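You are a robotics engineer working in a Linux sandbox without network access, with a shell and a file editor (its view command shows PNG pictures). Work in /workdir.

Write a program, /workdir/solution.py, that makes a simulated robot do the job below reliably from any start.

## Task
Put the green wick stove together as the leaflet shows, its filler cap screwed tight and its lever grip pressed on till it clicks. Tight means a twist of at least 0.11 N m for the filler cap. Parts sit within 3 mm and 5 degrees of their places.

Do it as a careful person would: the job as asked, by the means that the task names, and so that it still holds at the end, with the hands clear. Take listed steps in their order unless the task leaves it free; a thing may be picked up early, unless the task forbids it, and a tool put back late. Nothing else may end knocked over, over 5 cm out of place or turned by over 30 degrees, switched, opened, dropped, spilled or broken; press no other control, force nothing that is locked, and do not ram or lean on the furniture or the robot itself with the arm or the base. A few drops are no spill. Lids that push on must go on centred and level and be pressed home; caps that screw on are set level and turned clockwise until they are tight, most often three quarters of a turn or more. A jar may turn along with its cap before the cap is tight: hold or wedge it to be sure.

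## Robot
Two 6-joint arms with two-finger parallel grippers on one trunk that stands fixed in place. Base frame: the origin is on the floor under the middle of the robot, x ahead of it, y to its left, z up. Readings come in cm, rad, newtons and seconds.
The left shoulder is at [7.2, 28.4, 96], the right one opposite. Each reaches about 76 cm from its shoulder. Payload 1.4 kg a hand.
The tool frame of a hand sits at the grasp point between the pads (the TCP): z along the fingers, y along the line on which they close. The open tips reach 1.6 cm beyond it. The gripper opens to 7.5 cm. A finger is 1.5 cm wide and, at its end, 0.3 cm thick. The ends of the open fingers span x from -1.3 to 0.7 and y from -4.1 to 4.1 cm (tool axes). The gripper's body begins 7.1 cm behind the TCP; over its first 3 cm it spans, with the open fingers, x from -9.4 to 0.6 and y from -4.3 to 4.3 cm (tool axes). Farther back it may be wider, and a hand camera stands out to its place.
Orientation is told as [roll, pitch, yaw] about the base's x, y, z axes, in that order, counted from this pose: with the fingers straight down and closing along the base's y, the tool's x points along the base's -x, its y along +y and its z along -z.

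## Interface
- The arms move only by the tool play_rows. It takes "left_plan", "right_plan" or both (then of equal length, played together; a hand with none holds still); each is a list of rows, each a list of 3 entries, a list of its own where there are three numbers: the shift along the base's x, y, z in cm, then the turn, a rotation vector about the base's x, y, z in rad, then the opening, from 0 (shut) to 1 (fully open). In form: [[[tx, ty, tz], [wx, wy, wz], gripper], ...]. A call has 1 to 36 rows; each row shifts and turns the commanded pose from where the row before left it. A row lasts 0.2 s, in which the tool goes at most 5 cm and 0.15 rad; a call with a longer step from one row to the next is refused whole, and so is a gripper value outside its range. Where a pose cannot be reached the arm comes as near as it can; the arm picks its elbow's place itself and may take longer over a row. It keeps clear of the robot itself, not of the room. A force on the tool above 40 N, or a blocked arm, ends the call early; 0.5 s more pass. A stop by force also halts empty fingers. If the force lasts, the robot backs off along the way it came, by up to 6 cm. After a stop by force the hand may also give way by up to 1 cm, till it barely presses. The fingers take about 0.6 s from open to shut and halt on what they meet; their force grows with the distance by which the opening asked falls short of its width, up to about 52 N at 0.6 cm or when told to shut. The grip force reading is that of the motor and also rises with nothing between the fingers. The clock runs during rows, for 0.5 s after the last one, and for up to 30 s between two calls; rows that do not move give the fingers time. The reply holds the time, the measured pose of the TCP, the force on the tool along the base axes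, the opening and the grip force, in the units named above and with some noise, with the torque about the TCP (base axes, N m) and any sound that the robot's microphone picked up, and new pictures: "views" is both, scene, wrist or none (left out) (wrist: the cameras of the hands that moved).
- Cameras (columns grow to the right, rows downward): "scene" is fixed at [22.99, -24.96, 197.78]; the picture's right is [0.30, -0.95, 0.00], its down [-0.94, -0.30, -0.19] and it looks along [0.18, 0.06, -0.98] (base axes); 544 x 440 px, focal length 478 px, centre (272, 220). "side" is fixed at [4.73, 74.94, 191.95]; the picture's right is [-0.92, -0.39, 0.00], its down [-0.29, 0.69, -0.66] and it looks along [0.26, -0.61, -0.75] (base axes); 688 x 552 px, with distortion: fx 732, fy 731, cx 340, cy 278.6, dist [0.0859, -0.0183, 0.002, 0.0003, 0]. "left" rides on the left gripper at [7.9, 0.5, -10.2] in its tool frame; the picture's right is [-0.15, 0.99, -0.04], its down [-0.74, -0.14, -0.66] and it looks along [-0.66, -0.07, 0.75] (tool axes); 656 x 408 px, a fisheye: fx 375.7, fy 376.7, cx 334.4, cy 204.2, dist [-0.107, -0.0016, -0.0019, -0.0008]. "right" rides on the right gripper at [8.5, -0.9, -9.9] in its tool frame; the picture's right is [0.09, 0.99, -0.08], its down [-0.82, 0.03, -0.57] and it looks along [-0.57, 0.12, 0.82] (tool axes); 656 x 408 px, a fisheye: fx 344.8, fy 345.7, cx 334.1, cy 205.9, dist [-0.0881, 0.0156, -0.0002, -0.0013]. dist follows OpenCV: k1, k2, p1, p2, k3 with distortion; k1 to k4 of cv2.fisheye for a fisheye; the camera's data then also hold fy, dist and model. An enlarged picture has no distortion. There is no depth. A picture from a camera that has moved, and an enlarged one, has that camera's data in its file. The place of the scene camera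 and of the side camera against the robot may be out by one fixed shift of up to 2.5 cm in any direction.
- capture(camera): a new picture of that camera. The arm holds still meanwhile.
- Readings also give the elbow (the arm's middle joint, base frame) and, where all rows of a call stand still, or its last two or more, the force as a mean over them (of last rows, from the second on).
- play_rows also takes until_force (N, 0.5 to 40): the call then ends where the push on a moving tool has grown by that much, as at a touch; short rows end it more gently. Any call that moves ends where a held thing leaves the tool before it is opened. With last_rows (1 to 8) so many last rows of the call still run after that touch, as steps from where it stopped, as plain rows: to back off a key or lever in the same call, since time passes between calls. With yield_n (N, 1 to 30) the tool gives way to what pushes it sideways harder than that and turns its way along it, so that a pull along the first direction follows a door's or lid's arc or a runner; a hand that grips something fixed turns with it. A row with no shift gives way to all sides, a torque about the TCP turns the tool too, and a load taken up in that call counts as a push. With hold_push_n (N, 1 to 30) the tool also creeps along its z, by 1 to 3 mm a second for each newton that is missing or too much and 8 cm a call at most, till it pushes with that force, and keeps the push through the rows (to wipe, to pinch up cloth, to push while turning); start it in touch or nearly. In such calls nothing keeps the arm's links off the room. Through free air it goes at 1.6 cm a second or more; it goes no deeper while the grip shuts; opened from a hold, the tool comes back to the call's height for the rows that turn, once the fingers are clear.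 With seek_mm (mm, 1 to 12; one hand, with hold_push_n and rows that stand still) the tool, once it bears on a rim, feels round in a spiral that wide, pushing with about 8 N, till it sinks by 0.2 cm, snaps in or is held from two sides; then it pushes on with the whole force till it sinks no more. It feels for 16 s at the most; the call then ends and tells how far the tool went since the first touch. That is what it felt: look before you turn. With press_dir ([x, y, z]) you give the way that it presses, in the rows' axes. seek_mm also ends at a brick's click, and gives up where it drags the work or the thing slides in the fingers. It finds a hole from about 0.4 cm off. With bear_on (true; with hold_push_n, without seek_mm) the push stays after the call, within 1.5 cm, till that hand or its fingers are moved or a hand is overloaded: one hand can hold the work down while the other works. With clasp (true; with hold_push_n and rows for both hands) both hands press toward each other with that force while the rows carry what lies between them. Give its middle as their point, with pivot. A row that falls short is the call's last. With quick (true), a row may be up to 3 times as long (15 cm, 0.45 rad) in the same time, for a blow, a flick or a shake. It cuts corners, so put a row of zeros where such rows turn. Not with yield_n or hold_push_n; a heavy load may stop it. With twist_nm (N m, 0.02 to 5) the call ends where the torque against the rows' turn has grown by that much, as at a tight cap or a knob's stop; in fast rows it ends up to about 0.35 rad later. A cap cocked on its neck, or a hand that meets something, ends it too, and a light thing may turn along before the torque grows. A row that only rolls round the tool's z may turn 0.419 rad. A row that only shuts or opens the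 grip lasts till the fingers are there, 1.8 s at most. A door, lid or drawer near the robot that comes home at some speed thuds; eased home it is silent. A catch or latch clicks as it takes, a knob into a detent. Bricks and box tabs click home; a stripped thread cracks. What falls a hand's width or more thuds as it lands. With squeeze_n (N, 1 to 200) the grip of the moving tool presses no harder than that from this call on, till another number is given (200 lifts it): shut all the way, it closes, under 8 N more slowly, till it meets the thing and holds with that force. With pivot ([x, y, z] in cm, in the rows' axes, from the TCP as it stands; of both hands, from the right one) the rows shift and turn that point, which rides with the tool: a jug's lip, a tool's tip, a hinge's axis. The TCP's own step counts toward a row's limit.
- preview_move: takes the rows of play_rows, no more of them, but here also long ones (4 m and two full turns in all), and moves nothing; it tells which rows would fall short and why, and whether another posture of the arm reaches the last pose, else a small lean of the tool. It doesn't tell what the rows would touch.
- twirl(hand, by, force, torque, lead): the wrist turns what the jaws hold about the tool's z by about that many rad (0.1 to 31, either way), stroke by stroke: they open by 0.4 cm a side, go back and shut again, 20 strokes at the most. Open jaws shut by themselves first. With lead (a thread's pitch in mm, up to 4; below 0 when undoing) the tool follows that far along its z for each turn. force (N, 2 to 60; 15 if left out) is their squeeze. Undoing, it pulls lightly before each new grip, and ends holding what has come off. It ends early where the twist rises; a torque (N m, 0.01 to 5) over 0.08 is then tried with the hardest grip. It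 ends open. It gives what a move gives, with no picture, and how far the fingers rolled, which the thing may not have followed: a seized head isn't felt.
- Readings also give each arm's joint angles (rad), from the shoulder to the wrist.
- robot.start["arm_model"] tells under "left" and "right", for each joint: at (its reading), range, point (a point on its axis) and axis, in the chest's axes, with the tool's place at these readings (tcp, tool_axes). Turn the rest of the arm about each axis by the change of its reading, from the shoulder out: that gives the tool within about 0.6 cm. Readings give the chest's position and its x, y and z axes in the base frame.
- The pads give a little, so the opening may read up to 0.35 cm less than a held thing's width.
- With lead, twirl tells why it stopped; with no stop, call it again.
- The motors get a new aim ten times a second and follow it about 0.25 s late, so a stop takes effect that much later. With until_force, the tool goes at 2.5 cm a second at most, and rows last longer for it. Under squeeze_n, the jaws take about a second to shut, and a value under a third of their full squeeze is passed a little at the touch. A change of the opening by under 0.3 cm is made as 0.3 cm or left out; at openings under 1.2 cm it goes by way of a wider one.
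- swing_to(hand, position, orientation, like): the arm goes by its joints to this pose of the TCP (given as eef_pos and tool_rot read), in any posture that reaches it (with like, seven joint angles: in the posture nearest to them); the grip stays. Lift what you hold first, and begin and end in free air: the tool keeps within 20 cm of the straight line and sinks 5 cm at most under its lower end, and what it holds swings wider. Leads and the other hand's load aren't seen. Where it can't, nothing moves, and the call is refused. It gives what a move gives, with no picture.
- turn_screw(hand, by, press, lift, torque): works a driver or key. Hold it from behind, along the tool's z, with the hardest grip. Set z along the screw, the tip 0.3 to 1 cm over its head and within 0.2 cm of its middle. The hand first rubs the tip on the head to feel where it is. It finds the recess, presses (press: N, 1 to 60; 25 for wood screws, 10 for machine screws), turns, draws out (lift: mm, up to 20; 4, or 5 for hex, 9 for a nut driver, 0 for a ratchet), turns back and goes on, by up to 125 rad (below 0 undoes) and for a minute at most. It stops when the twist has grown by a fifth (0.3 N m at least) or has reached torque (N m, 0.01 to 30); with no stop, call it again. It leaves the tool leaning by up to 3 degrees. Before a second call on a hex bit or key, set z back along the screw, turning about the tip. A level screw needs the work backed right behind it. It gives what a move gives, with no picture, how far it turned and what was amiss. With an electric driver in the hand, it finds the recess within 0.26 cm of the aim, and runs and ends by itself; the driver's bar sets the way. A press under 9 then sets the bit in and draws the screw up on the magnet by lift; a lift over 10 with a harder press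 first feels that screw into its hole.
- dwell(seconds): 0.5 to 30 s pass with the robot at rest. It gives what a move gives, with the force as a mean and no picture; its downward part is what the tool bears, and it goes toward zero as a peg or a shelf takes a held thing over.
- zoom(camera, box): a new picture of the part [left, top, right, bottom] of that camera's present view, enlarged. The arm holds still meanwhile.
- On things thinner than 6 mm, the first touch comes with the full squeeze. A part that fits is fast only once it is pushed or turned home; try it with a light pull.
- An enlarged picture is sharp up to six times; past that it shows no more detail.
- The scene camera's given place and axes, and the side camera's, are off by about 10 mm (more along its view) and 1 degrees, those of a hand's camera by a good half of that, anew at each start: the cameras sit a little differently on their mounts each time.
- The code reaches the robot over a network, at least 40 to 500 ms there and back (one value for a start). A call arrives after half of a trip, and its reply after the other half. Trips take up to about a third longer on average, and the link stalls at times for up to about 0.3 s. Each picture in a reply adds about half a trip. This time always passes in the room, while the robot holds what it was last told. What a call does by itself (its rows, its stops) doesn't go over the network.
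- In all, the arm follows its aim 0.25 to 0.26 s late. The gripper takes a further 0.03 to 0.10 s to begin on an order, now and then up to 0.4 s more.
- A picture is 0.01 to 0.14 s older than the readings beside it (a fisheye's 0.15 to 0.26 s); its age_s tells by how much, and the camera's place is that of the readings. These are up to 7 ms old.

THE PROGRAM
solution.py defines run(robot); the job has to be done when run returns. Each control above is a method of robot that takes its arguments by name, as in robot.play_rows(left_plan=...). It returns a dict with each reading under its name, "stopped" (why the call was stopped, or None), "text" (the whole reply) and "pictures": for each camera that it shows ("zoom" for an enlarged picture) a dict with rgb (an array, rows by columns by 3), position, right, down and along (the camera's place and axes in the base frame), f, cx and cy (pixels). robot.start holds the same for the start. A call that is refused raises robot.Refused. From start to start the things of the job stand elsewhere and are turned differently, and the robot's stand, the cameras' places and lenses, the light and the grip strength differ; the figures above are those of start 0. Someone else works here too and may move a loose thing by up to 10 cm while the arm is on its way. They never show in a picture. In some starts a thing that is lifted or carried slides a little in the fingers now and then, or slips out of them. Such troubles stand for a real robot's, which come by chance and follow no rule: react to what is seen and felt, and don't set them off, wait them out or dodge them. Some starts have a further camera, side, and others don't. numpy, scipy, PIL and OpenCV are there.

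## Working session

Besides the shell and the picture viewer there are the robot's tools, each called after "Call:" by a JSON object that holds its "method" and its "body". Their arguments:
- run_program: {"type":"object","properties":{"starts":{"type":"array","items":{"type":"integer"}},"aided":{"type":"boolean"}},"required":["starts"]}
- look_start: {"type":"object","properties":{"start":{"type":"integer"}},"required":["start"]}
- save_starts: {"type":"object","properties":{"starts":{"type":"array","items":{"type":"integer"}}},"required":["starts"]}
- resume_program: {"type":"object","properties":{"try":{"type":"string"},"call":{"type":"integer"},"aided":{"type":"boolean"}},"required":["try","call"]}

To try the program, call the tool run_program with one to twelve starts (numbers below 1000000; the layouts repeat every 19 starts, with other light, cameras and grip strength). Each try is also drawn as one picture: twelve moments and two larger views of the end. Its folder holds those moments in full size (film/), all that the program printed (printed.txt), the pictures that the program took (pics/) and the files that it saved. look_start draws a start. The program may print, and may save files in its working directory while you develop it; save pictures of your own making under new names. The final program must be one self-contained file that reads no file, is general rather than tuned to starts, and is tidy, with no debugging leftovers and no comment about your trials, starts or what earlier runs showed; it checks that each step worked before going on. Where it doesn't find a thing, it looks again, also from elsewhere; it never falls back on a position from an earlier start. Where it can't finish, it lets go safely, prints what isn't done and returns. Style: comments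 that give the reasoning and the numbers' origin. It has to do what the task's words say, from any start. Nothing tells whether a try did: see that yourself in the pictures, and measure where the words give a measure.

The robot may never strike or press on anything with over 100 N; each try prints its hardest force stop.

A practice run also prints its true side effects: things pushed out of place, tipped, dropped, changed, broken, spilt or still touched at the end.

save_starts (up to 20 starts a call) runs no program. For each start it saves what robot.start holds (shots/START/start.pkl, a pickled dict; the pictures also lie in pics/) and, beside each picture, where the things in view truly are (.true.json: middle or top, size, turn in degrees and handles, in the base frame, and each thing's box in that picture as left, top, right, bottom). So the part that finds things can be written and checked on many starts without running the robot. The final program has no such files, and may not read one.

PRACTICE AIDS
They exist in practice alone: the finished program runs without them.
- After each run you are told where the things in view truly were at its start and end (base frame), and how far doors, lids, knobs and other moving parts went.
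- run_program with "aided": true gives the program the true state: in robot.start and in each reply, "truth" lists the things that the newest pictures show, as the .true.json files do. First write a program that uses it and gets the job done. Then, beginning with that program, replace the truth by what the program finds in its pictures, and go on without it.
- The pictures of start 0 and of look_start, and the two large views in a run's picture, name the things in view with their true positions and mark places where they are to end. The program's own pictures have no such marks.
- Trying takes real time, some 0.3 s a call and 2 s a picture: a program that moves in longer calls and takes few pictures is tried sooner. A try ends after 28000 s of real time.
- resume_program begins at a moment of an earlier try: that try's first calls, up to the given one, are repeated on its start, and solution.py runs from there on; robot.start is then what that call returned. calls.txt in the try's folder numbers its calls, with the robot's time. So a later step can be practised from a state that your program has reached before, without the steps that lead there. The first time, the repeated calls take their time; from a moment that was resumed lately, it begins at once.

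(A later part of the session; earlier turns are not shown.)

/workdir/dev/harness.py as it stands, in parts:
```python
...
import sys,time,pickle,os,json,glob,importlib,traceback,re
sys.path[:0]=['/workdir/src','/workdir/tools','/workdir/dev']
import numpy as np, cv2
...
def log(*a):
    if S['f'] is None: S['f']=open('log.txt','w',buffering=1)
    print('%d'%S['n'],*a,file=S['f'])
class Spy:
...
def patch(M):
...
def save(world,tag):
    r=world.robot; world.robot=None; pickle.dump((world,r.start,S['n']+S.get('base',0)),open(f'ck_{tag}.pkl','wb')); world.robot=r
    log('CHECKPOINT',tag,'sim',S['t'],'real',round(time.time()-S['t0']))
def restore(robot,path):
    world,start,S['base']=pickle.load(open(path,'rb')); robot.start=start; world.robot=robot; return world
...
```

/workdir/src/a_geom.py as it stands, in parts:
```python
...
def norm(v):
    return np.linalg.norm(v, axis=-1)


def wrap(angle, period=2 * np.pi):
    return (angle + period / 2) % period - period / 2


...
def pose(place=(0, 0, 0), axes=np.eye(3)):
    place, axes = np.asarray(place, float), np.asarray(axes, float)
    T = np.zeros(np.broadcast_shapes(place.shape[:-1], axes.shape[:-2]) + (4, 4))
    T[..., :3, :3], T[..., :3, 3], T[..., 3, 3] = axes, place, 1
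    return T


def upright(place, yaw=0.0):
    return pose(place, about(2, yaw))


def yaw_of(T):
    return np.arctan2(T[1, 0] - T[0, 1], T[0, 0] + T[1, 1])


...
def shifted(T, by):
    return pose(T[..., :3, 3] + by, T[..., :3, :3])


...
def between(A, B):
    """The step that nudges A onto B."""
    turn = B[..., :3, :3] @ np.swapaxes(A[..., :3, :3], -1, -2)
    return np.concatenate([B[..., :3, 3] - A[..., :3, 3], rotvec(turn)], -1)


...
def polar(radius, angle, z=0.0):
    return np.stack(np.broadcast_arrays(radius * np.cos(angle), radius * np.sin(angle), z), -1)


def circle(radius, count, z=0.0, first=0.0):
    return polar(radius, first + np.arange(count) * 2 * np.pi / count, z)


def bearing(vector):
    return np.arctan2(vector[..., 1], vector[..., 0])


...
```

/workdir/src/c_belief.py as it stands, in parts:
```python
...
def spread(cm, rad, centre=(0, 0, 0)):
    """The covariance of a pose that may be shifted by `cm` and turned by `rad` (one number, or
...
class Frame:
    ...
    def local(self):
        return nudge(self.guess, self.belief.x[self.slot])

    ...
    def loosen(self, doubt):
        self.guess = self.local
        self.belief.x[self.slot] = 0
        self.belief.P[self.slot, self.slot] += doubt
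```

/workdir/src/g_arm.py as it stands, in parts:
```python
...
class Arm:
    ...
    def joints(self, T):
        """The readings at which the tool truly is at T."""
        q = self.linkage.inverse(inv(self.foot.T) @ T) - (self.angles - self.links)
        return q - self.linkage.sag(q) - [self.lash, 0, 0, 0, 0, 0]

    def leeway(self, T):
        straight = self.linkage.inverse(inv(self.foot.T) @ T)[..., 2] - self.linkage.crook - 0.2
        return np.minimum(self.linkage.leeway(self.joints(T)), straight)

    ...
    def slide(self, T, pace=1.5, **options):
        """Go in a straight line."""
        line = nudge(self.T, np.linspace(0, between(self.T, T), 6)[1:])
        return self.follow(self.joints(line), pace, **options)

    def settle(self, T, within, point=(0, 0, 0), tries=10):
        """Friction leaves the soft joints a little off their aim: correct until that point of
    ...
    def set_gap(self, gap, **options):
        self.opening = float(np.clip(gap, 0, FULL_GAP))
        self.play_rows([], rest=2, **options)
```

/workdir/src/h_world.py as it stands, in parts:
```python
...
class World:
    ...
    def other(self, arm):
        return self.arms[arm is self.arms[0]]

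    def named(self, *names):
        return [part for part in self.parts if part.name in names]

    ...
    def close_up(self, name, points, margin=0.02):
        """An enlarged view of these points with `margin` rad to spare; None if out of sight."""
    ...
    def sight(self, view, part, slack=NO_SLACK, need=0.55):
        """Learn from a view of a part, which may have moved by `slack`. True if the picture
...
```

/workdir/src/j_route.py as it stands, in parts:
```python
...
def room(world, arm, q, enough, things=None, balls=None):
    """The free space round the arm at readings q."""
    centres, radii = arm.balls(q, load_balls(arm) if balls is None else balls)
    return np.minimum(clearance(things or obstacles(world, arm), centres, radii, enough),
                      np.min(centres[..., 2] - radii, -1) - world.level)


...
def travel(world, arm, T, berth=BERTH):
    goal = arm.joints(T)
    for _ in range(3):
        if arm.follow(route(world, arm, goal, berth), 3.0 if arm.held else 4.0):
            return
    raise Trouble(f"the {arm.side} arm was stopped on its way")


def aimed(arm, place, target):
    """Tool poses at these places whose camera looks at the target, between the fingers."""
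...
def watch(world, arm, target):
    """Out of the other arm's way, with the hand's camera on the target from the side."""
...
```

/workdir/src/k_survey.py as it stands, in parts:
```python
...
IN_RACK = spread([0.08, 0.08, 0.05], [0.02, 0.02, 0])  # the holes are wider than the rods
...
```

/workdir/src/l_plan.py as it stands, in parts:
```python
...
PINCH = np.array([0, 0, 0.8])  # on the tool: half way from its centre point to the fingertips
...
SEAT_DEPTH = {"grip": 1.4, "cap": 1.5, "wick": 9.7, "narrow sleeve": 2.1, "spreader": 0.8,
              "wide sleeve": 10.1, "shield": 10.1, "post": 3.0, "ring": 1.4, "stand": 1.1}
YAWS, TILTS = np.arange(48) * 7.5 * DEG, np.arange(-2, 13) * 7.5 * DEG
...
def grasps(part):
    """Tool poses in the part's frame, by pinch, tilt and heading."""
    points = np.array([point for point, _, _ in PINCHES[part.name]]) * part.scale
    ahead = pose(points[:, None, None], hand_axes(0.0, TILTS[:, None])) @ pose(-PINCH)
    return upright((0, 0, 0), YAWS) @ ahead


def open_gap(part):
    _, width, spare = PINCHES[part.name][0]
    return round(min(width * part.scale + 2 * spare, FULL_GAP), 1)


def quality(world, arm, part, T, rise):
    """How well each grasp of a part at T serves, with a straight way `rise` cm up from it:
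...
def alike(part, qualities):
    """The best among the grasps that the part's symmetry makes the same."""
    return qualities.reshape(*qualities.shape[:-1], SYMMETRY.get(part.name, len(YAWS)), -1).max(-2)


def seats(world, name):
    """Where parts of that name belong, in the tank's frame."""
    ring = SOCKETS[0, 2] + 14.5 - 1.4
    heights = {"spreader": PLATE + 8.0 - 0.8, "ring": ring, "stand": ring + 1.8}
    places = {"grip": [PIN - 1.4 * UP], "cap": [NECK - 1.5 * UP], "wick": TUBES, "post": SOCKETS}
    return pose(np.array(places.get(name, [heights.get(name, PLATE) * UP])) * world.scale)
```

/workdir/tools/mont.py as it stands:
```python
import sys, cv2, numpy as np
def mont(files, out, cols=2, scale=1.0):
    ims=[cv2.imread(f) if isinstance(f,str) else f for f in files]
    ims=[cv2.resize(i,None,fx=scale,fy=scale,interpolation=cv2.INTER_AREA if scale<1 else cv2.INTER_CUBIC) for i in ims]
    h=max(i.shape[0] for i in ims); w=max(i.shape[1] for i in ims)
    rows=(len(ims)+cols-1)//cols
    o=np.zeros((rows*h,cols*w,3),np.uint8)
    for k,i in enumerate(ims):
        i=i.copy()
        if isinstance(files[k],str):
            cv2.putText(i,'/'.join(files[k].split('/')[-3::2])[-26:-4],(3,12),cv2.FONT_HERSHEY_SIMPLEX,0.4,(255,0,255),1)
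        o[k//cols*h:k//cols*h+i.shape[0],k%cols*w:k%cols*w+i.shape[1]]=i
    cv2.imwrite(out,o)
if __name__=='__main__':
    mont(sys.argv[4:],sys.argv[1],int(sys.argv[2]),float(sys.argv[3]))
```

```bash
cd /workdir && cat > src/m_handle.py <<'E'
from l_plan import *

# ---------------------------------------------------------------------------
# Taking a part and setting it down
# ---------------------------------------------------------------------------

NUDGED = spread([0.5, 0.5, 0.01], [0.001, 0.001, 0.05])


def respun(name, T, like):
    """The pose T of a part, turned within its symmetry so as to be nearest to another pose."""
    spin = yaw_of(inv(T) @ like)
    if name in SYMMETRY:
        spin -= wrap(spin, 2 * np.pi / SYMMETRY[name])
    return T @ upright((0, 0, 0), spin)


def look(world, points, slacks, first=None):
    """Look at some points with every camera and learn of the parts there, each of which may have
    moved by its slack. Gives for each part the cameras that bore it out and those that didn't."""
    verdicts = {part: ([], []) for part in slacks}
    for name in sorted(world.cameras, key=lambda name: name != first):
        view = world.close_up(name, points)
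        for part, slack in slacks.items():
            verdict = world.sight(view, part, slack / 9 ** len(verdicts[part][0]))
            if verdict is not None:
                verdicts[part][not verdict].append(name)
    return verdicts


def in_hand(arm, cm, rad):
    return spread(cm, rad, PINCH - arm.held.frame.local[:3, 3])


def pick(world, arm, part, grasp, rise):
    planned = part.T
    arm.opening = open_gap(part)
    travel(world, arm, shifted(planned @ grasp, 4.5 * UP))
    rack = next((rack for rack in world.parts if rack.frame is part.frame.parent), None)
    slacks = {rack: NUDGED, part: IN_RACK} if rack else {part: NUDGED}
    look(world, np.concatenate([p.at(p.shape.extent) for p in slacks]), slacks, arm.side)
    tool = respun(part.name, part.T, planned) @ grasp
    arm.settle(shifted(tool, 2.8 * UP), 0.2, PINCH)
    arm.slide(shifted(tool, 0.4 * UP), 1.0)
    arm.settle(tool, 0.08, PINCH, tries=6)
    before = inv(arm.T) @ part.T
    arm.set_gap(0)
    arm.held = part
    part.frame.put(arm, arm.T @ before, NO_SLACK)
    part.frame.loosen(in_hand(arm, [0.08, 0.15, 0.08], [0.03, 0.02, 0.03]))
    arm.slide(shifted(arm.T, rise * UP))


def lower(world, arm, seat, grasp, depth, drop):
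    part, tank = arm.held, world.named("tank")[0]

    def tool(height):
        goal = respun(part.name, tank.T @ seat, tank.T @ seat @ grasp @ part.frame.local)
        return shifted(goal, height * UP) @ inv(part.frame.local)

    def check():
        points = np.r_[part.at(part.shape.extent), tank.at(circle(8, 8, 9))]
        slid = in_hand(arm, [0.4, 0.05, 0.4], [0.04, 0.12, 0.04])
        return look(world, points, {tank: NUDGED, part: slid}, arm.side)

    travel(world, arm, tool(depth + 2.5))
    check()
    arm.settle(tool(depth + 0.8), 0.1, part.frame.local[:3, 3])
    check()
    arm.settle(tool(depth + 0.3), 0.05, part.frame.local[:3, 3])
    for height in np.linspace(max(depth - 0.6, drop), drop, int((depth - drop) / 2) + 2):
        arm.slide(tool(height), 0.7)
        yield height, between(tool(height) @ part.frame.local, part.T), arm.force
    arm.settle(tool(drop), 0.06, part.frame.local[:3, 3], tries=3)
    T = part.T
    arm.set_gap(open_gap(part))
    arm.held, part.seat = None, seat
    part.frame.put(tank.frame, respun(part.name, tank.T @ seat, T), spread([0.15, 0.15, 0.3], 0.02))
    arm.slide(shifted(arm.T, 4.5 * UP))
    look(world, np.r_[part.at(part.shape.extent), tank.at(circle(8, 8, 9))], {tank: NUDGED, part: NO_SLACK}, arm.side)
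E
cat > dev/x1.py <<'E'
from harness import *
import m_handle as M
from m_handle import *
def simple(w,name):
    tank=w.named('tank')[0]; best=(0,)
    rise=5.5 if name in('wick','post') else 4
    free=[S for S in seats(w,name) if all(p.seat is None or norm(p.seat[:3,3]-S[:3,3])>.5 for p in w.named(name))]
    todo=[p for p in w.named(name) if p.seat is None]
    for a in w.arms:
        B=[quality(w,a,todo[0],shifted(tank.T@S,UP*(name=='wick')*.9),SEAT_DEPTH[name]+2.5) for S in free]
        for p in todo:
            A=quality(w,a,p,p.T,rise)
            for S,b in zip(free,B):
                V=np.minimum(alike(p,A),alike(p,b)); i=np.unravel_index(V.argmax(),V.shape); n=V.shape[-1]
                if V[i]>best[0]: G=grasps(p)[i[:2]][i[2]::n]; best=(V[i],a,p,S,G[A[i[:2]][i[2]::n].argmax()],G[b[i[:2]][i[2]::n].argmax()],i)
    v,a,p,S_,g0,g1,i=best; log('=====',name,a.side,'q %.2f'%v,'tilt',round(TILTS[i[1]]/DEG),p.T[:3,3])
    watch(w,w.other(a),tank.at([0,0,13])); pick(w,a,p,g0,rise); log('gap',a.gap)
    for h,d,F in lower(w,a,S_,g1,SEAT_DEPTH[name]*w.scale,.9 if name=='wick' else .1): log('  h %.1f'%h,d[:3],d[3:]/DEG,F)
    d=between(respun(name,S_,p.frame.local),p.frame.local); log('RESULT',d[:3],d[3:]/DEG)
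E
cat > solution.py <<'E'
import sys; sys.path.insert(0,'/workdir/dev')
from x1 import *
def run(robot):
    patch(M); w=restore(Spy(robot),'/workdir/runs/009_start20/ck_survey.pkl')
    try:
        for n in ['wick']*2: simple(w,n)
    except Exception: log(traceback.format_exc())
    save(w,'end')
E
```

```text
(no output)
```

Call:
{"method": "resume_program", "body": {"try": "009_start20", "call": 83, "aided": true}}

```text
start 20: the program ran to its end; ended at 236 s after 72 calls; force stops 0; side effects: none; picture: runs/010_start20/film.png
truly, at the start (base frame, cm): stove tank middle [41.6, -11.1, 78.1], turned -92.0 degrees; stove wick middle [32.6, -39.5, 79.1], turned 136.0 degrees; stove wick middle [36.5, -39.2, 79.1], turned -54.0 degrees; stove wick middle [33.2, -46.5, 79.1], turned -145.0 degrees; stove wick middle [33.5, -50.0, 79.1], turned 92.0 degrees; stove wick middle [36.8, -42.7, 79.1], turned 40.0 degrees; stove wick middle [24.8, 8.8, 79.1], turned -19.0 degrees; stove wick middle [37.1, -46.2, 79.1], turned 49.0 degrees; stove wick middle [37.4, -49.6, 79.1], turned 82.0 degrees; narrow burner sleeve middle [28.7, 33.5, 77.0], turned -155.0 degrees; wide burner sleeve middle [27.8, -31.2, 77.5], turned -90.0 degrees; heat shield middle [52.6, -38.2, 78.0], turned 30.0 degrees; flame spreader middle [25.6, 20.9, 74.6], turned 161.0 degrees; stove post middle [32.9, -43.0, 80.8], turned -121.0 degrees; stove post middle [24.8, 4.5, 80.8], turned -83.0 degrees; stove post middle [24.9, 0.1, 80.8], turned 101.0 degrees
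truly, at the end (base frame, cm): stove tank middle [41.6, -11.1, 78.1], turned -92.0 degrees; stove wick middle [32.6, -39.5, 79.1], turned 136.0 degrees; stove wick middle [36.5, -39.2, 79.1], turned -54.0 degrees; stove wick middle [40.0, -16.0, 79.6], turned -51.0 degrees; stove wick middle [33.5, -50.0, 79.1], turned 91.0 degrees; stove wick middle [36.8, -42.7, 79.1], turned 40.0 degrees; stove wick middle [38.0, -13.9, 79.6], turned -67.0 degrees; stove wick middle [37.1, -46.2, 79.1], turned 49.0 degrees; stove wick middle [37.4, -49.6, 79.1], turned 82.0 degrees; narrow burner sleeve middle [28.7, 33.5, 77.0], turned -155.0 degrees; wide burner sleeve middle [27.8, -31.2, 77.5], turned -90.0 degrees; heat shield middle [52.6, -38.2, 78.0], turned 30.0 degrees; flame spreader middle [25.6, 20.9, 74.6], turned 161.0 degrees; stove post middle [32.9, -43.0, 80.8], turned -120.0 degrees; stove post middle [24.8, 4.5, 80.8], turned -83.0 degrees; stove post middle [24.9, 0.1, 80.8], turned 101.0 degrees
```

```bash
cd /workdir && cut -c1-150 $(ls -d runs/* | tail -1)/log.txt
```

```text
0 ===== wick right q 1.02 tilt 22 [24.84  8.47 74.06]
2  see#1 right short rack True sup 0.81 n90 sh0.19 step [ 0.01  0.1  -0.  ] [ 0.02 -0.01 -0.03] sw -0.000 
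2  see#2 right wick True sup 0.83 n52 sh0.35 step [0.02 0.01 0.02] [-0.1  -0.11 -0.  ] sw 0.008 
2  see None short rack None
2  see None wick None
3  see scene short rack None
3  see scene wick None
4  see#7 side short rack True sup 0.99 n277 sh0.72 step [-0.03 -0.01 -0.04] [-0.03  0.02  0.05] sw -0.016 
4  see#8 side wick True sup 0.89 n81 sh0.56 step [0.01 0.01 0.02] [ 0.11 -0.08  0.  ] sw -0.002 
6  settle right 0.095 calls 2 F [0.8 0.4 0.1]
8  settle right 0.047 calls 1 F [-0.2  0.   0.4]
10 gap 0.77
12  see#9 right tank True sup 0.94 n600 sh0.53 step [-0.04 -0.13 -0.03] [-0.05  0.05 -0.16] sw -0.004 
12  see#10 right wick True sup 0.88 n119 sh0.79 step [ 0.61  0.43 -0.6 ] [ 3.17 -5.04 -0.14] sw 0.013 LOOSE
12  see None tank None
12  see None wick None
13  see#13 scene tank True sup 0.90 n276 sh0.23 step [-0. -0.  0.] [ 0.01 -0.01 -0.01] sw 0.002 
13  see scene wick None
14  see#15 side tank True sup 0.92 n600 sh0.63 step [ 0.   -0.01  0.01] [ 0.01  0.01 -0.  ] sw -0.006 
14  see#16 side wick True sup 0.94 n81 sh0.56 step [-0.8  -0.25 -0.03] [-2.72  6.03  1.71] sw 0.006 LOOSE
15  settle right 0.078 calls 1 F [1.  0.1 0.3]
16  see#17 right tank True sup 0.92 n600 sh0.54 step [-0.01  0.05  0.02] [ 0.02 -0.03  0.04] sw -0.005 
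16  see#18 right wick True sup 0.87 n123 sh0.81 step [ 1.33  0.55 -0.7 ] [ 3.77 -8.51  1.59] sw 0.020 LOOSE
16  see None tank None
16  see None wick None
17  see#21 scene tank True sup 0.90 n284 sh0.23 step [-0. -0.  0.] [ 0.01 -0.01 -0.02] sw 0.000 
17  see scene wick None
18  see#23 side tank True sup 0.91 n600 sh0.61 step [ 0. -0. -0.] [0.02 0.01 0.01] sw -0.006 
18  see#24 side wick True sup 0.90 n88 sh0.61 step [-0.88 -0.62 -0.17] [-4.47  6.3   0.46] sw 0.006 LOOSE
22  settle right 0.027 calls 4 F [-0.8 -1.   0. ]
23   h 8.8 [-0.06  0.04 -0.17] [0.12 0.03 0.16] [ 0.2 -0.1  0.2]
24   h 7.2 [0.2  0.04 0.33] [-0.01 -0.65  0.09] [ 0.5 -1.1  0. ]
25   h 5.6 [-0.03 -0.01  0.06] [-0.17 -0.    0.14] [ 0.1 -0.3  0.3]
26   h 4.1 [ 0.   -0.03 -0.07] [-0.13 -0.04  0.02] [-0.5  0.2 -0.1]
27   h 2.5 [ 0.02 -0.04  0.01] [-0.14 -0.04  0.07] [-0.7 -0.2 -0.2]
28   h 0.9 [-0.01  0.05  0.04] [ 0.09  0.12 -0.21] [-0.4  0.2  0.7]
28  settle right 0.057 calls 0 F [-0.4  0.2  0.7]
31  see#25 right tank True sup 0.90 n600 sh0.56 step [-0.    0.01 -0.01] [ 0.01  0.02 -0.01] sw -0.005 
31  see#26 right wick True sup 0.87 n46 sh0.31 step [0.05 0.08 0.43] [-0.39  0.55  0.  ] sw 0.016 
31  see None tank None
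31  see None wick None
32  see#29 scene tank True sup 0.89 n263 sh0.22 step [-0. -0.  0.] [ 0.   -0.   -0.01] sw 0.003 
32  see scene wick None
33  see#31 side tank True sup 0.93 n600 sh0.58 step [ 0. -0. -0.] [ 0.01  0.   -0.01] sw -0.007 
33  see#32 side wick True sup 0.90 n51 sh0.36 step [-0.08 -0.05  0.26] [ 0.54 -0.73  0.01] sw 0.005 
33 RESULT [0.03 0.04 0.68] [-0.18 -0.15  0.  ]
33 ===== wick right q 1.02 tilt 22 [ 33.46 -46.82  74.07]
35  see#33 right long rack True sup 0.58 n252 sh0.40 step [-0.03 -0.02 -0.02] [-0.08  0.19  0.06] sw 0.008 
35  see#34 right wick True sup 0.66 n70 sh0.55 step [-0.02 -0.01  0.  ] [-0.04 -0.02 -0.  ] sw 0.005 
35  see None long rack None
35  see None wick None
36  see#37 scene long rack True sup 0.80 n94 sh0.24 step [ 0.   -0.02  0.  ] [-0.   -0.01 -0.1 ] sw 0.000 
36  see scene wick None
37  see#39 side long rack True sup 0.85 n342 sh0.70 step [-0.03  0.02 -0.01] [ 0.01  0.   -0.03] sw -0.008 
37  see#40 side wick True sup 0.77 n83 sh0.58 step [-0.  0. -0.] [ 0.05  0.03 -0.  ] sw -0.008 
38  settle right 0.198 calls 1 F [0.2 0.6 0.1]
40  settle right 0.080 calls 1 F [-0.9  0.7  0.6]
42 gap 0.75
44  see#41 right tank True sup 0.94 n600 sh0.53 step [-0.   -0.01  0.01] [-0.04 -0.04 -0.02] sw -0.001 
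44  see#42 right wick True sup 0.88 n109 sh0.72 step [ 0.05  0.02 -0.  ] [-0.1  -0.23 -0.03] sw 0.008 
44  see None tank None
44  see None wick None
45  see#45 scene tank True sup 0.92 n413 sh0.34 step [-0.  0. -0.] [ 0.01 -0.01 -0.01] sw -0.002 
45  see scene wick None
46  see#47 side tank True sup 0.93 n600 sh0.59 step [ 0.01 -0.    0.  ] [0.01 0.   0.01] sw -0.005 
46  see#48 side wick True sup 0.94 n71 sh0.49 step [ 0.01 -0.02 -0.  ] [-0.07 -0.12  0.  ] sw -0.003 
48  settle right 0.034 calls 2 F [0.4 0.5 0.3]
49  see#49 right tank True sup 0.94 n600 sh0.53 step [-0.05  0.05 -0.01] [0.01 0.05 0.11] sw -0.002 
49  see#50 right wick True sup 0.87 n109 sh0.72 step [-0.   -0.   -0.01] [-0.09  0.18  0.  ] sw 0.009 
49  see None tank None
49  see None wick None
50  see#53 scene tank True sup 0.93 n409 sh0.33 step [-0.  0. -0.] [ 0.   -0.01 -0.01] sw -0.002 
50  see scene wick None
51  see#55 side tank True sup 0.93 n600 sh0.57 step [ 0. -0.  0.] [ 0.   -0.    0.01] sw -0.006 
51  see#56 side wick True sup 0.98 n60 sh0.43 step [-0.02 -0.01  0.  ] [ 0.02  0.01 -0.  ] sw -0.004 
61  settle right 0.030 calls 10 F [0.1 0.3 0.4]
62   h 8.8 [0.03 0.05 0.29] [ 0.16 -0.1  -0.07] [ 0.4 -0.8  0.9]
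63   h 7.2 [ 0.06 -0.01  0.04] [ 0.1  -0.26  0.16] [ 0.7 -0.5 -0.2]
64   h 5.6 [-0.    0.02 -0.13] [-0.06  0.12  0.09] [2.4 0.6 0.3]
65   h 4.1 [0.02 0.01 0.09] [-0.02  0.02  0.12] [-0.2  0.3  0.2]
66   h 2.5 [ 0.   -0.   -0.04] [-0.01  0.03  0.05] [-0.2 -0.2  0.5]
67   h 0.9 [-0.03 -0.04 -0.  ] [ 0.01 -0.01  0.06] [ 0.1  0.2 -0.6]
67  settle right 0.051 calls 0 F [ 0.1  0.2 -0.6]
70  see#57 right tank True sup 0.90 n600 sh0.55 step [ 0.   -0.01  0.01] [-0.01  0.01 -0.05] sw -0.004 
70  see#58 right wick True sup 0.84 n44 sh0.30 step [0.06 0.06 0.48] [-0.36  0.56  0.  ] sw 0.016 
70  see None tank None
70  see None wick None
71  see#61 scene tank True sup 0.92 n395 sh0.32 step [-0.  0. -0.] [ 0.   -0.01 -0.01] sw -0.002 
71  see scene wick None
72  see#63 side tank True sup 0.92 n600 sh0.52 step [0. 0. 0.] [ 0.   -0.    0.01] sw -0.005 
72  see#64 side wick True sup 0.72 n18 sh0.13 step [-0.09 -0.05  0.2 ] [ 0.35 -0.7   0.05] sw -0.005 
72 RESULT [0.   0.03 0.67] [-0.14  0.01  0.  ]
72 CHECKPOINT end sim 235.6 real 218
```

```bash
cd /workdir && python3 tools/mont.py tmp/a.png 4 0.7 runs/010_start20/s00{02,10,18,24,33,34,26,23}.jpg && cat > dev/t1.py <<'E'
from x1 import *
class R: pass
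w=restore(R,'/workdir/runs/009_start20/ck_survey.pkl'); t=w.named('tank')[0].at([0,0,13])
for arm in w.arms:
  foot=arm.linkage.foot[:3,3]
  for off in(1.15,.95,.75):
    angle = arm.outward * max(0.5*(off>1), arm.outward * bearing(t - foot) + off)
    P=aimed(arm,np.array([foot*[1,1,0]+polar(r,angle,w.level+30) for r in(23,31)]),t); print(off,angle,arm.joints(P).tolist()[0],arm.leeway(P),room(w,arm,arm.joints(P),5))
E
python3 dev/t1.py | sed -E 's/([0-9]\.[0-9]{2})[0-9]+/\1/g'
```

```text
1.15 0.5 [0.76, -0.01, 1.66, 1.74, 0.51, 2.17] [-0.21 -0.3 ] [5. 5.]
0.95 0.07 [0.30, -0.19, 1.79, 1.49, 0.53, 1.64] [ 0.04 -0.02] [5. 5.]
0.75 0.0 [0.22, -0.22, 1.81, 1.44, 0.52, 1.53] [0.09 0.04] [5. 5.]
1.15 -0.70 [-0.84, -0.02, 1.66, 1.76, -0.48, -2.03] [-0.23 -0.39] [5. 5.]
0.95 -0.50 [-0.62, -0.08, 1.70, 1.64, -0.46, -1.78] [-0.11 -0.27] [5. 5.]
0.75 -0.30 [-0.38, -0.13, 1.74, 1.53, -0.40, -1.50] [ 0.01 -0.14] [5. 5.]
```

View /workdir/tmp/a.png

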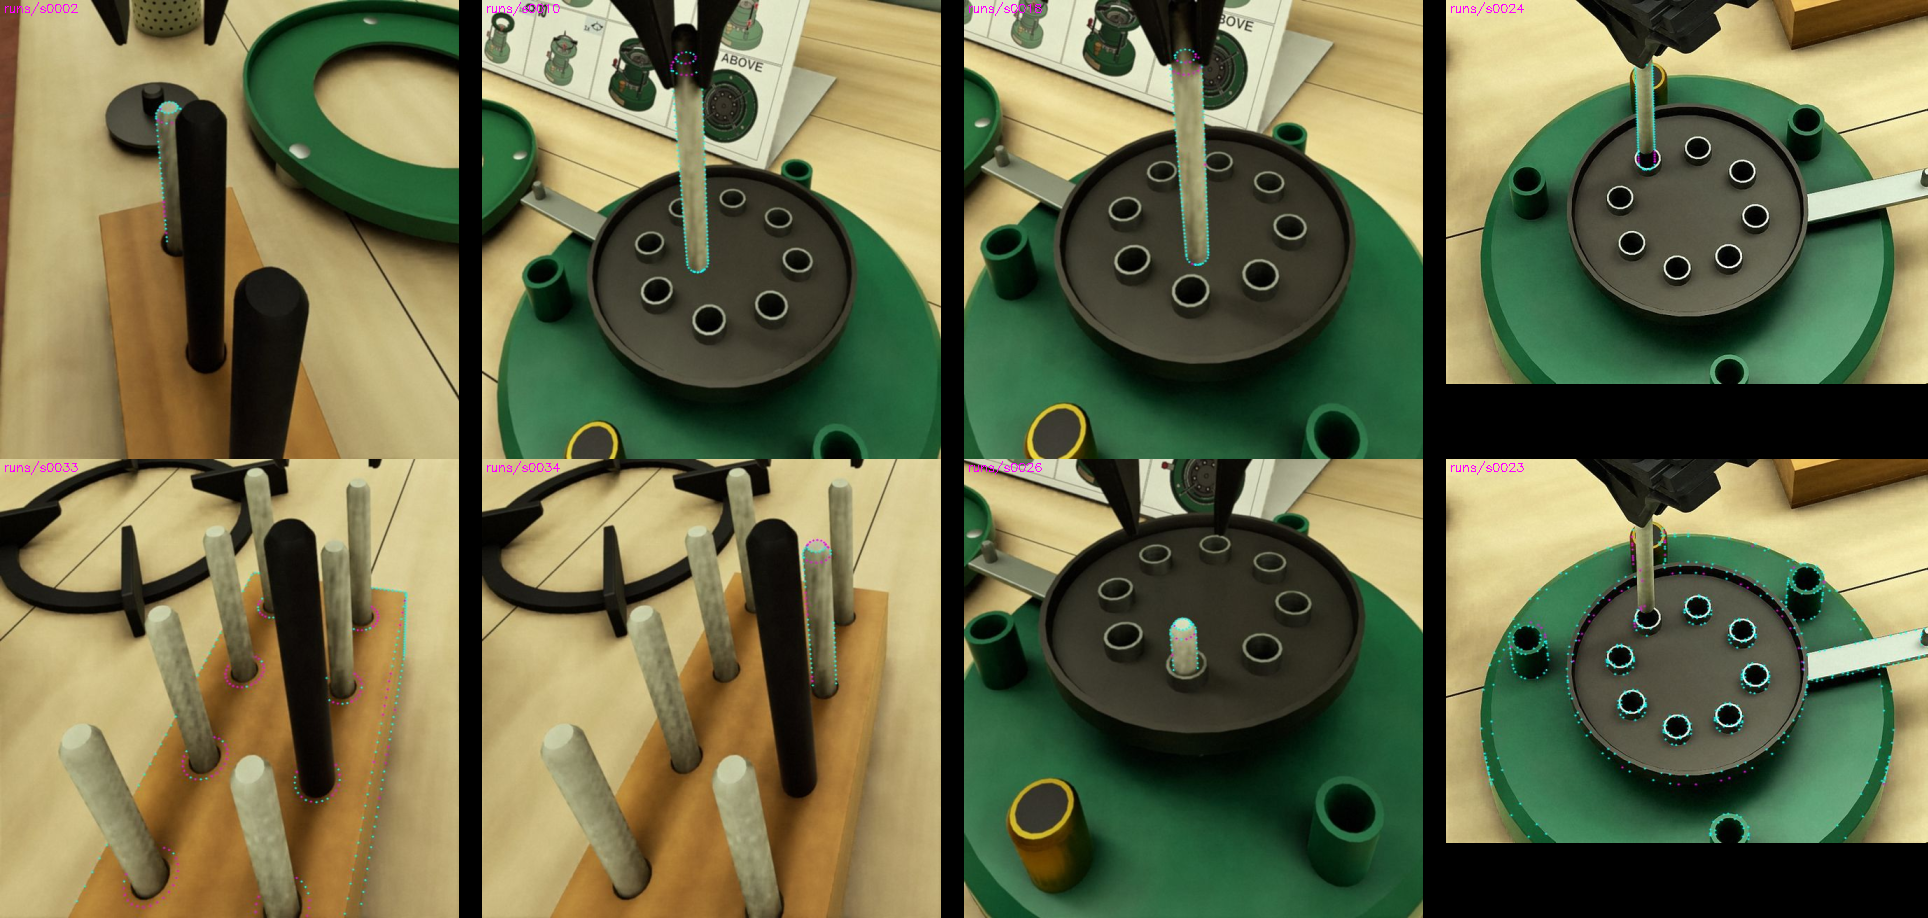

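```bash
cd /workdir && ls -la . src dev tools runs && wc -l src/*.py && cat solution.py
```

```text
.:
total 60
drwxr-xr-x 12 agent agent 4096 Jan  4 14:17 .
drwxr-xr-x 22 root  root  4096 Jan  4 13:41 ..
drwxr-xr-x  3 agent agent 4096 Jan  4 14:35 dev
drwxr-xr-x  3 agent agent 4096 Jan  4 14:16 exp
drwxr-xr-x  3 agent agent 4096 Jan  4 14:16 old
drwxr-xr-x  2 agent agent 4096 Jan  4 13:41 pics
drwxr-xr-x 17 agent agent 4096 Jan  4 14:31 runs
drwxr-xr-x 21 agent agent 4096 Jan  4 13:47 shots
-rw-r--r--  1 agent agent  275 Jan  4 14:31 solution.py
drwxr-xr-x  3 agent agent 4096 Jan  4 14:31 src
drwxr-xr-x  3 agent agent 4096 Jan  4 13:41 start0
drwxr-xr-x  2 agent agent 4096 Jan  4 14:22 tmp
drwxr-xr-x  2 agent agent 4096 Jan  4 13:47 tools

dev:
total 40
drwxr-xr-x  3 agent agent 4096 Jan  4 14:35 .
drwxr-xr-x 12 agent agent 4096 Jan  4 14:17 ..
drwxr-xr-x  2 agent agent 4096 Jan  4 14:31 __pycache__
-rw-r--r--  1 agent agent 1524 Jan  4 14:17 fake.py
-rw-r--r--  1 agent agent 3224 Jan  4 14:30 harness.py
-rw-r--r--  1 agent agent  452 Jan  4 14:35 t1.py
-rw-r--r--  1 agent agent 1034 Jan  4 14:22 t_hunt.py
-rw-r--r--  1 agent agent  443 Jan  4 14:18 t_rack.py
-rw-r--r--  1 agent agent 1541 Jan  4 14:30 t_reach.py
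-rw-r--r--  1 agent agent 1211 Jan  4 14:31 x1.py

runs:
total 68
drwxr-xr-x 17 agent agent 4096 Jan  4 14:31 .
drwxr-xr-x 12 agent agent 4096 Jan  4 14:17 ..
drwxr-xr-x  4 agent agent 4096 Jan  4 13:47 002_start0
drwxr-xr-x  4 agent agent 4096 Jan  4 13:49 003_start4
drwxr-xr-x  4 agent agent 4096 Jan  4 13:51 004_start2
drwxr-xr-x  4 agent agent 4096 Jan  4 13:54 005_start0
drwxr-xr-x  4 agent agent 4096 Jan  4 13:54 005_start13
drwxr-xr-x  4 agent agent 4096 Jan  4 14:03 006_start13
drwxr-xr-x  4 agent agent 4096 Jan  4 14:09 007_start13
drwxr-xr-x  4 agent agent 4096 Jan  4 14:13 008_start19
drwxr-xr-x  4 agent agent 4096 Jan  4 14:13 008_start20
drwxr-xr-x  4 agent agent 4096 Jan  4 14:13 008_start21
drwxr-xr-x  4 agent agent 4096 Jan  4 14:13 008_start28
drwxr-xr-x  4 agent agent 4096 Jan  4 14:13 008_start36
drwxr-xr-x  4 agent agent 4096 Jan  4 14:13 008_start37
drwxr-xr-x  4 agent agent 4096 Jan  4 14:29 009_start20
drwxr-xr-x  4 agent agent 4096 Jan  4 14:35 010_start20

src:
total 108
drwxr-xr-x  3 agent agent  4096 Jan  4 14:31 .
drwxr-xr-x 12 agent agent  4096 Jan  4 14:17 ..
drwxr-xr-x  2 agent agent  4096 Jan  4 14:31 __pycache__
-rw-r--r--  1 agent agent  2962 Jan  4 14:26 a_geom.py
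-rw-r--r--  1 agent agent 11210 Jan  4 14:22 b_shape.py
-rw-r--r--  1 agent agent  2843 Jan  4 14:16 c_belief.py
-rw-r--r--  1 agent agent  9055 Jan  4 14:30 d_view.py
-rw-r--r--  1 agent agent  4417 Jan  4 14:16 e_kin.py
-rw-r--r--  1 agent agent  4748 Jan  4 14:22 f_parts.py
-rw-r--r--  1 agent agent  7696 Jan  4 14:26 g_arm.py
-rw-r--r--  1 agent agent  7363 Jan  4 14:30 h_world.py
-rw-r--r--  1 agent agent  6606 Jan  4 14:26 i_hunt.py
-rw-r--r--  1 agent agent  5915 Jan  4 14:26 j_route.py
-rw-r--r--  1 agent agent  5831 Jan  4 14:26 k_survey.py
-rw-r--r--  1 agent agent  3703 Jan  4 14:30 l_plan.py
-rw-r--r--  1 agent agent  3459 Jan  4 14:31 m_handle.py

tools:
total 12
drwxr-xr-x  2 agent agent 4096 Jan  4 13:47 .
drwxr-xr-x 12 agent agent 4096 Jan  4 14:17 ..
-rw-r--r--  1 agent agent  802 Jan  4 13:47 mont.py
  107 src/a_geom.py
  234 src/b_shape.py
   79 src/c_belief.py
  170 src/d_view.py
   85 src/e_kin.py
   85 src/f_parts.py
  151 src/g_arm.py
  161 src/h_world.py
  130 src/i_hunt.py
  124 src/j_route.py
  123 src/k_survey.py
   71 src/l_plan.py
   80 src/m_handle.py
 1600 total
import sys; sys.path.insert(0,'/workdir/dev')
from x1 import *
def run(robot):
    patch(M); w=restore(Spy(robot),'/workdir/runs/009_start20/ck_survey.pkl')
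    try:
        for n in ['wick']*2: simple(w,n)
    except Exception: log(traceback.format_exc())
    save(w,'end')
```

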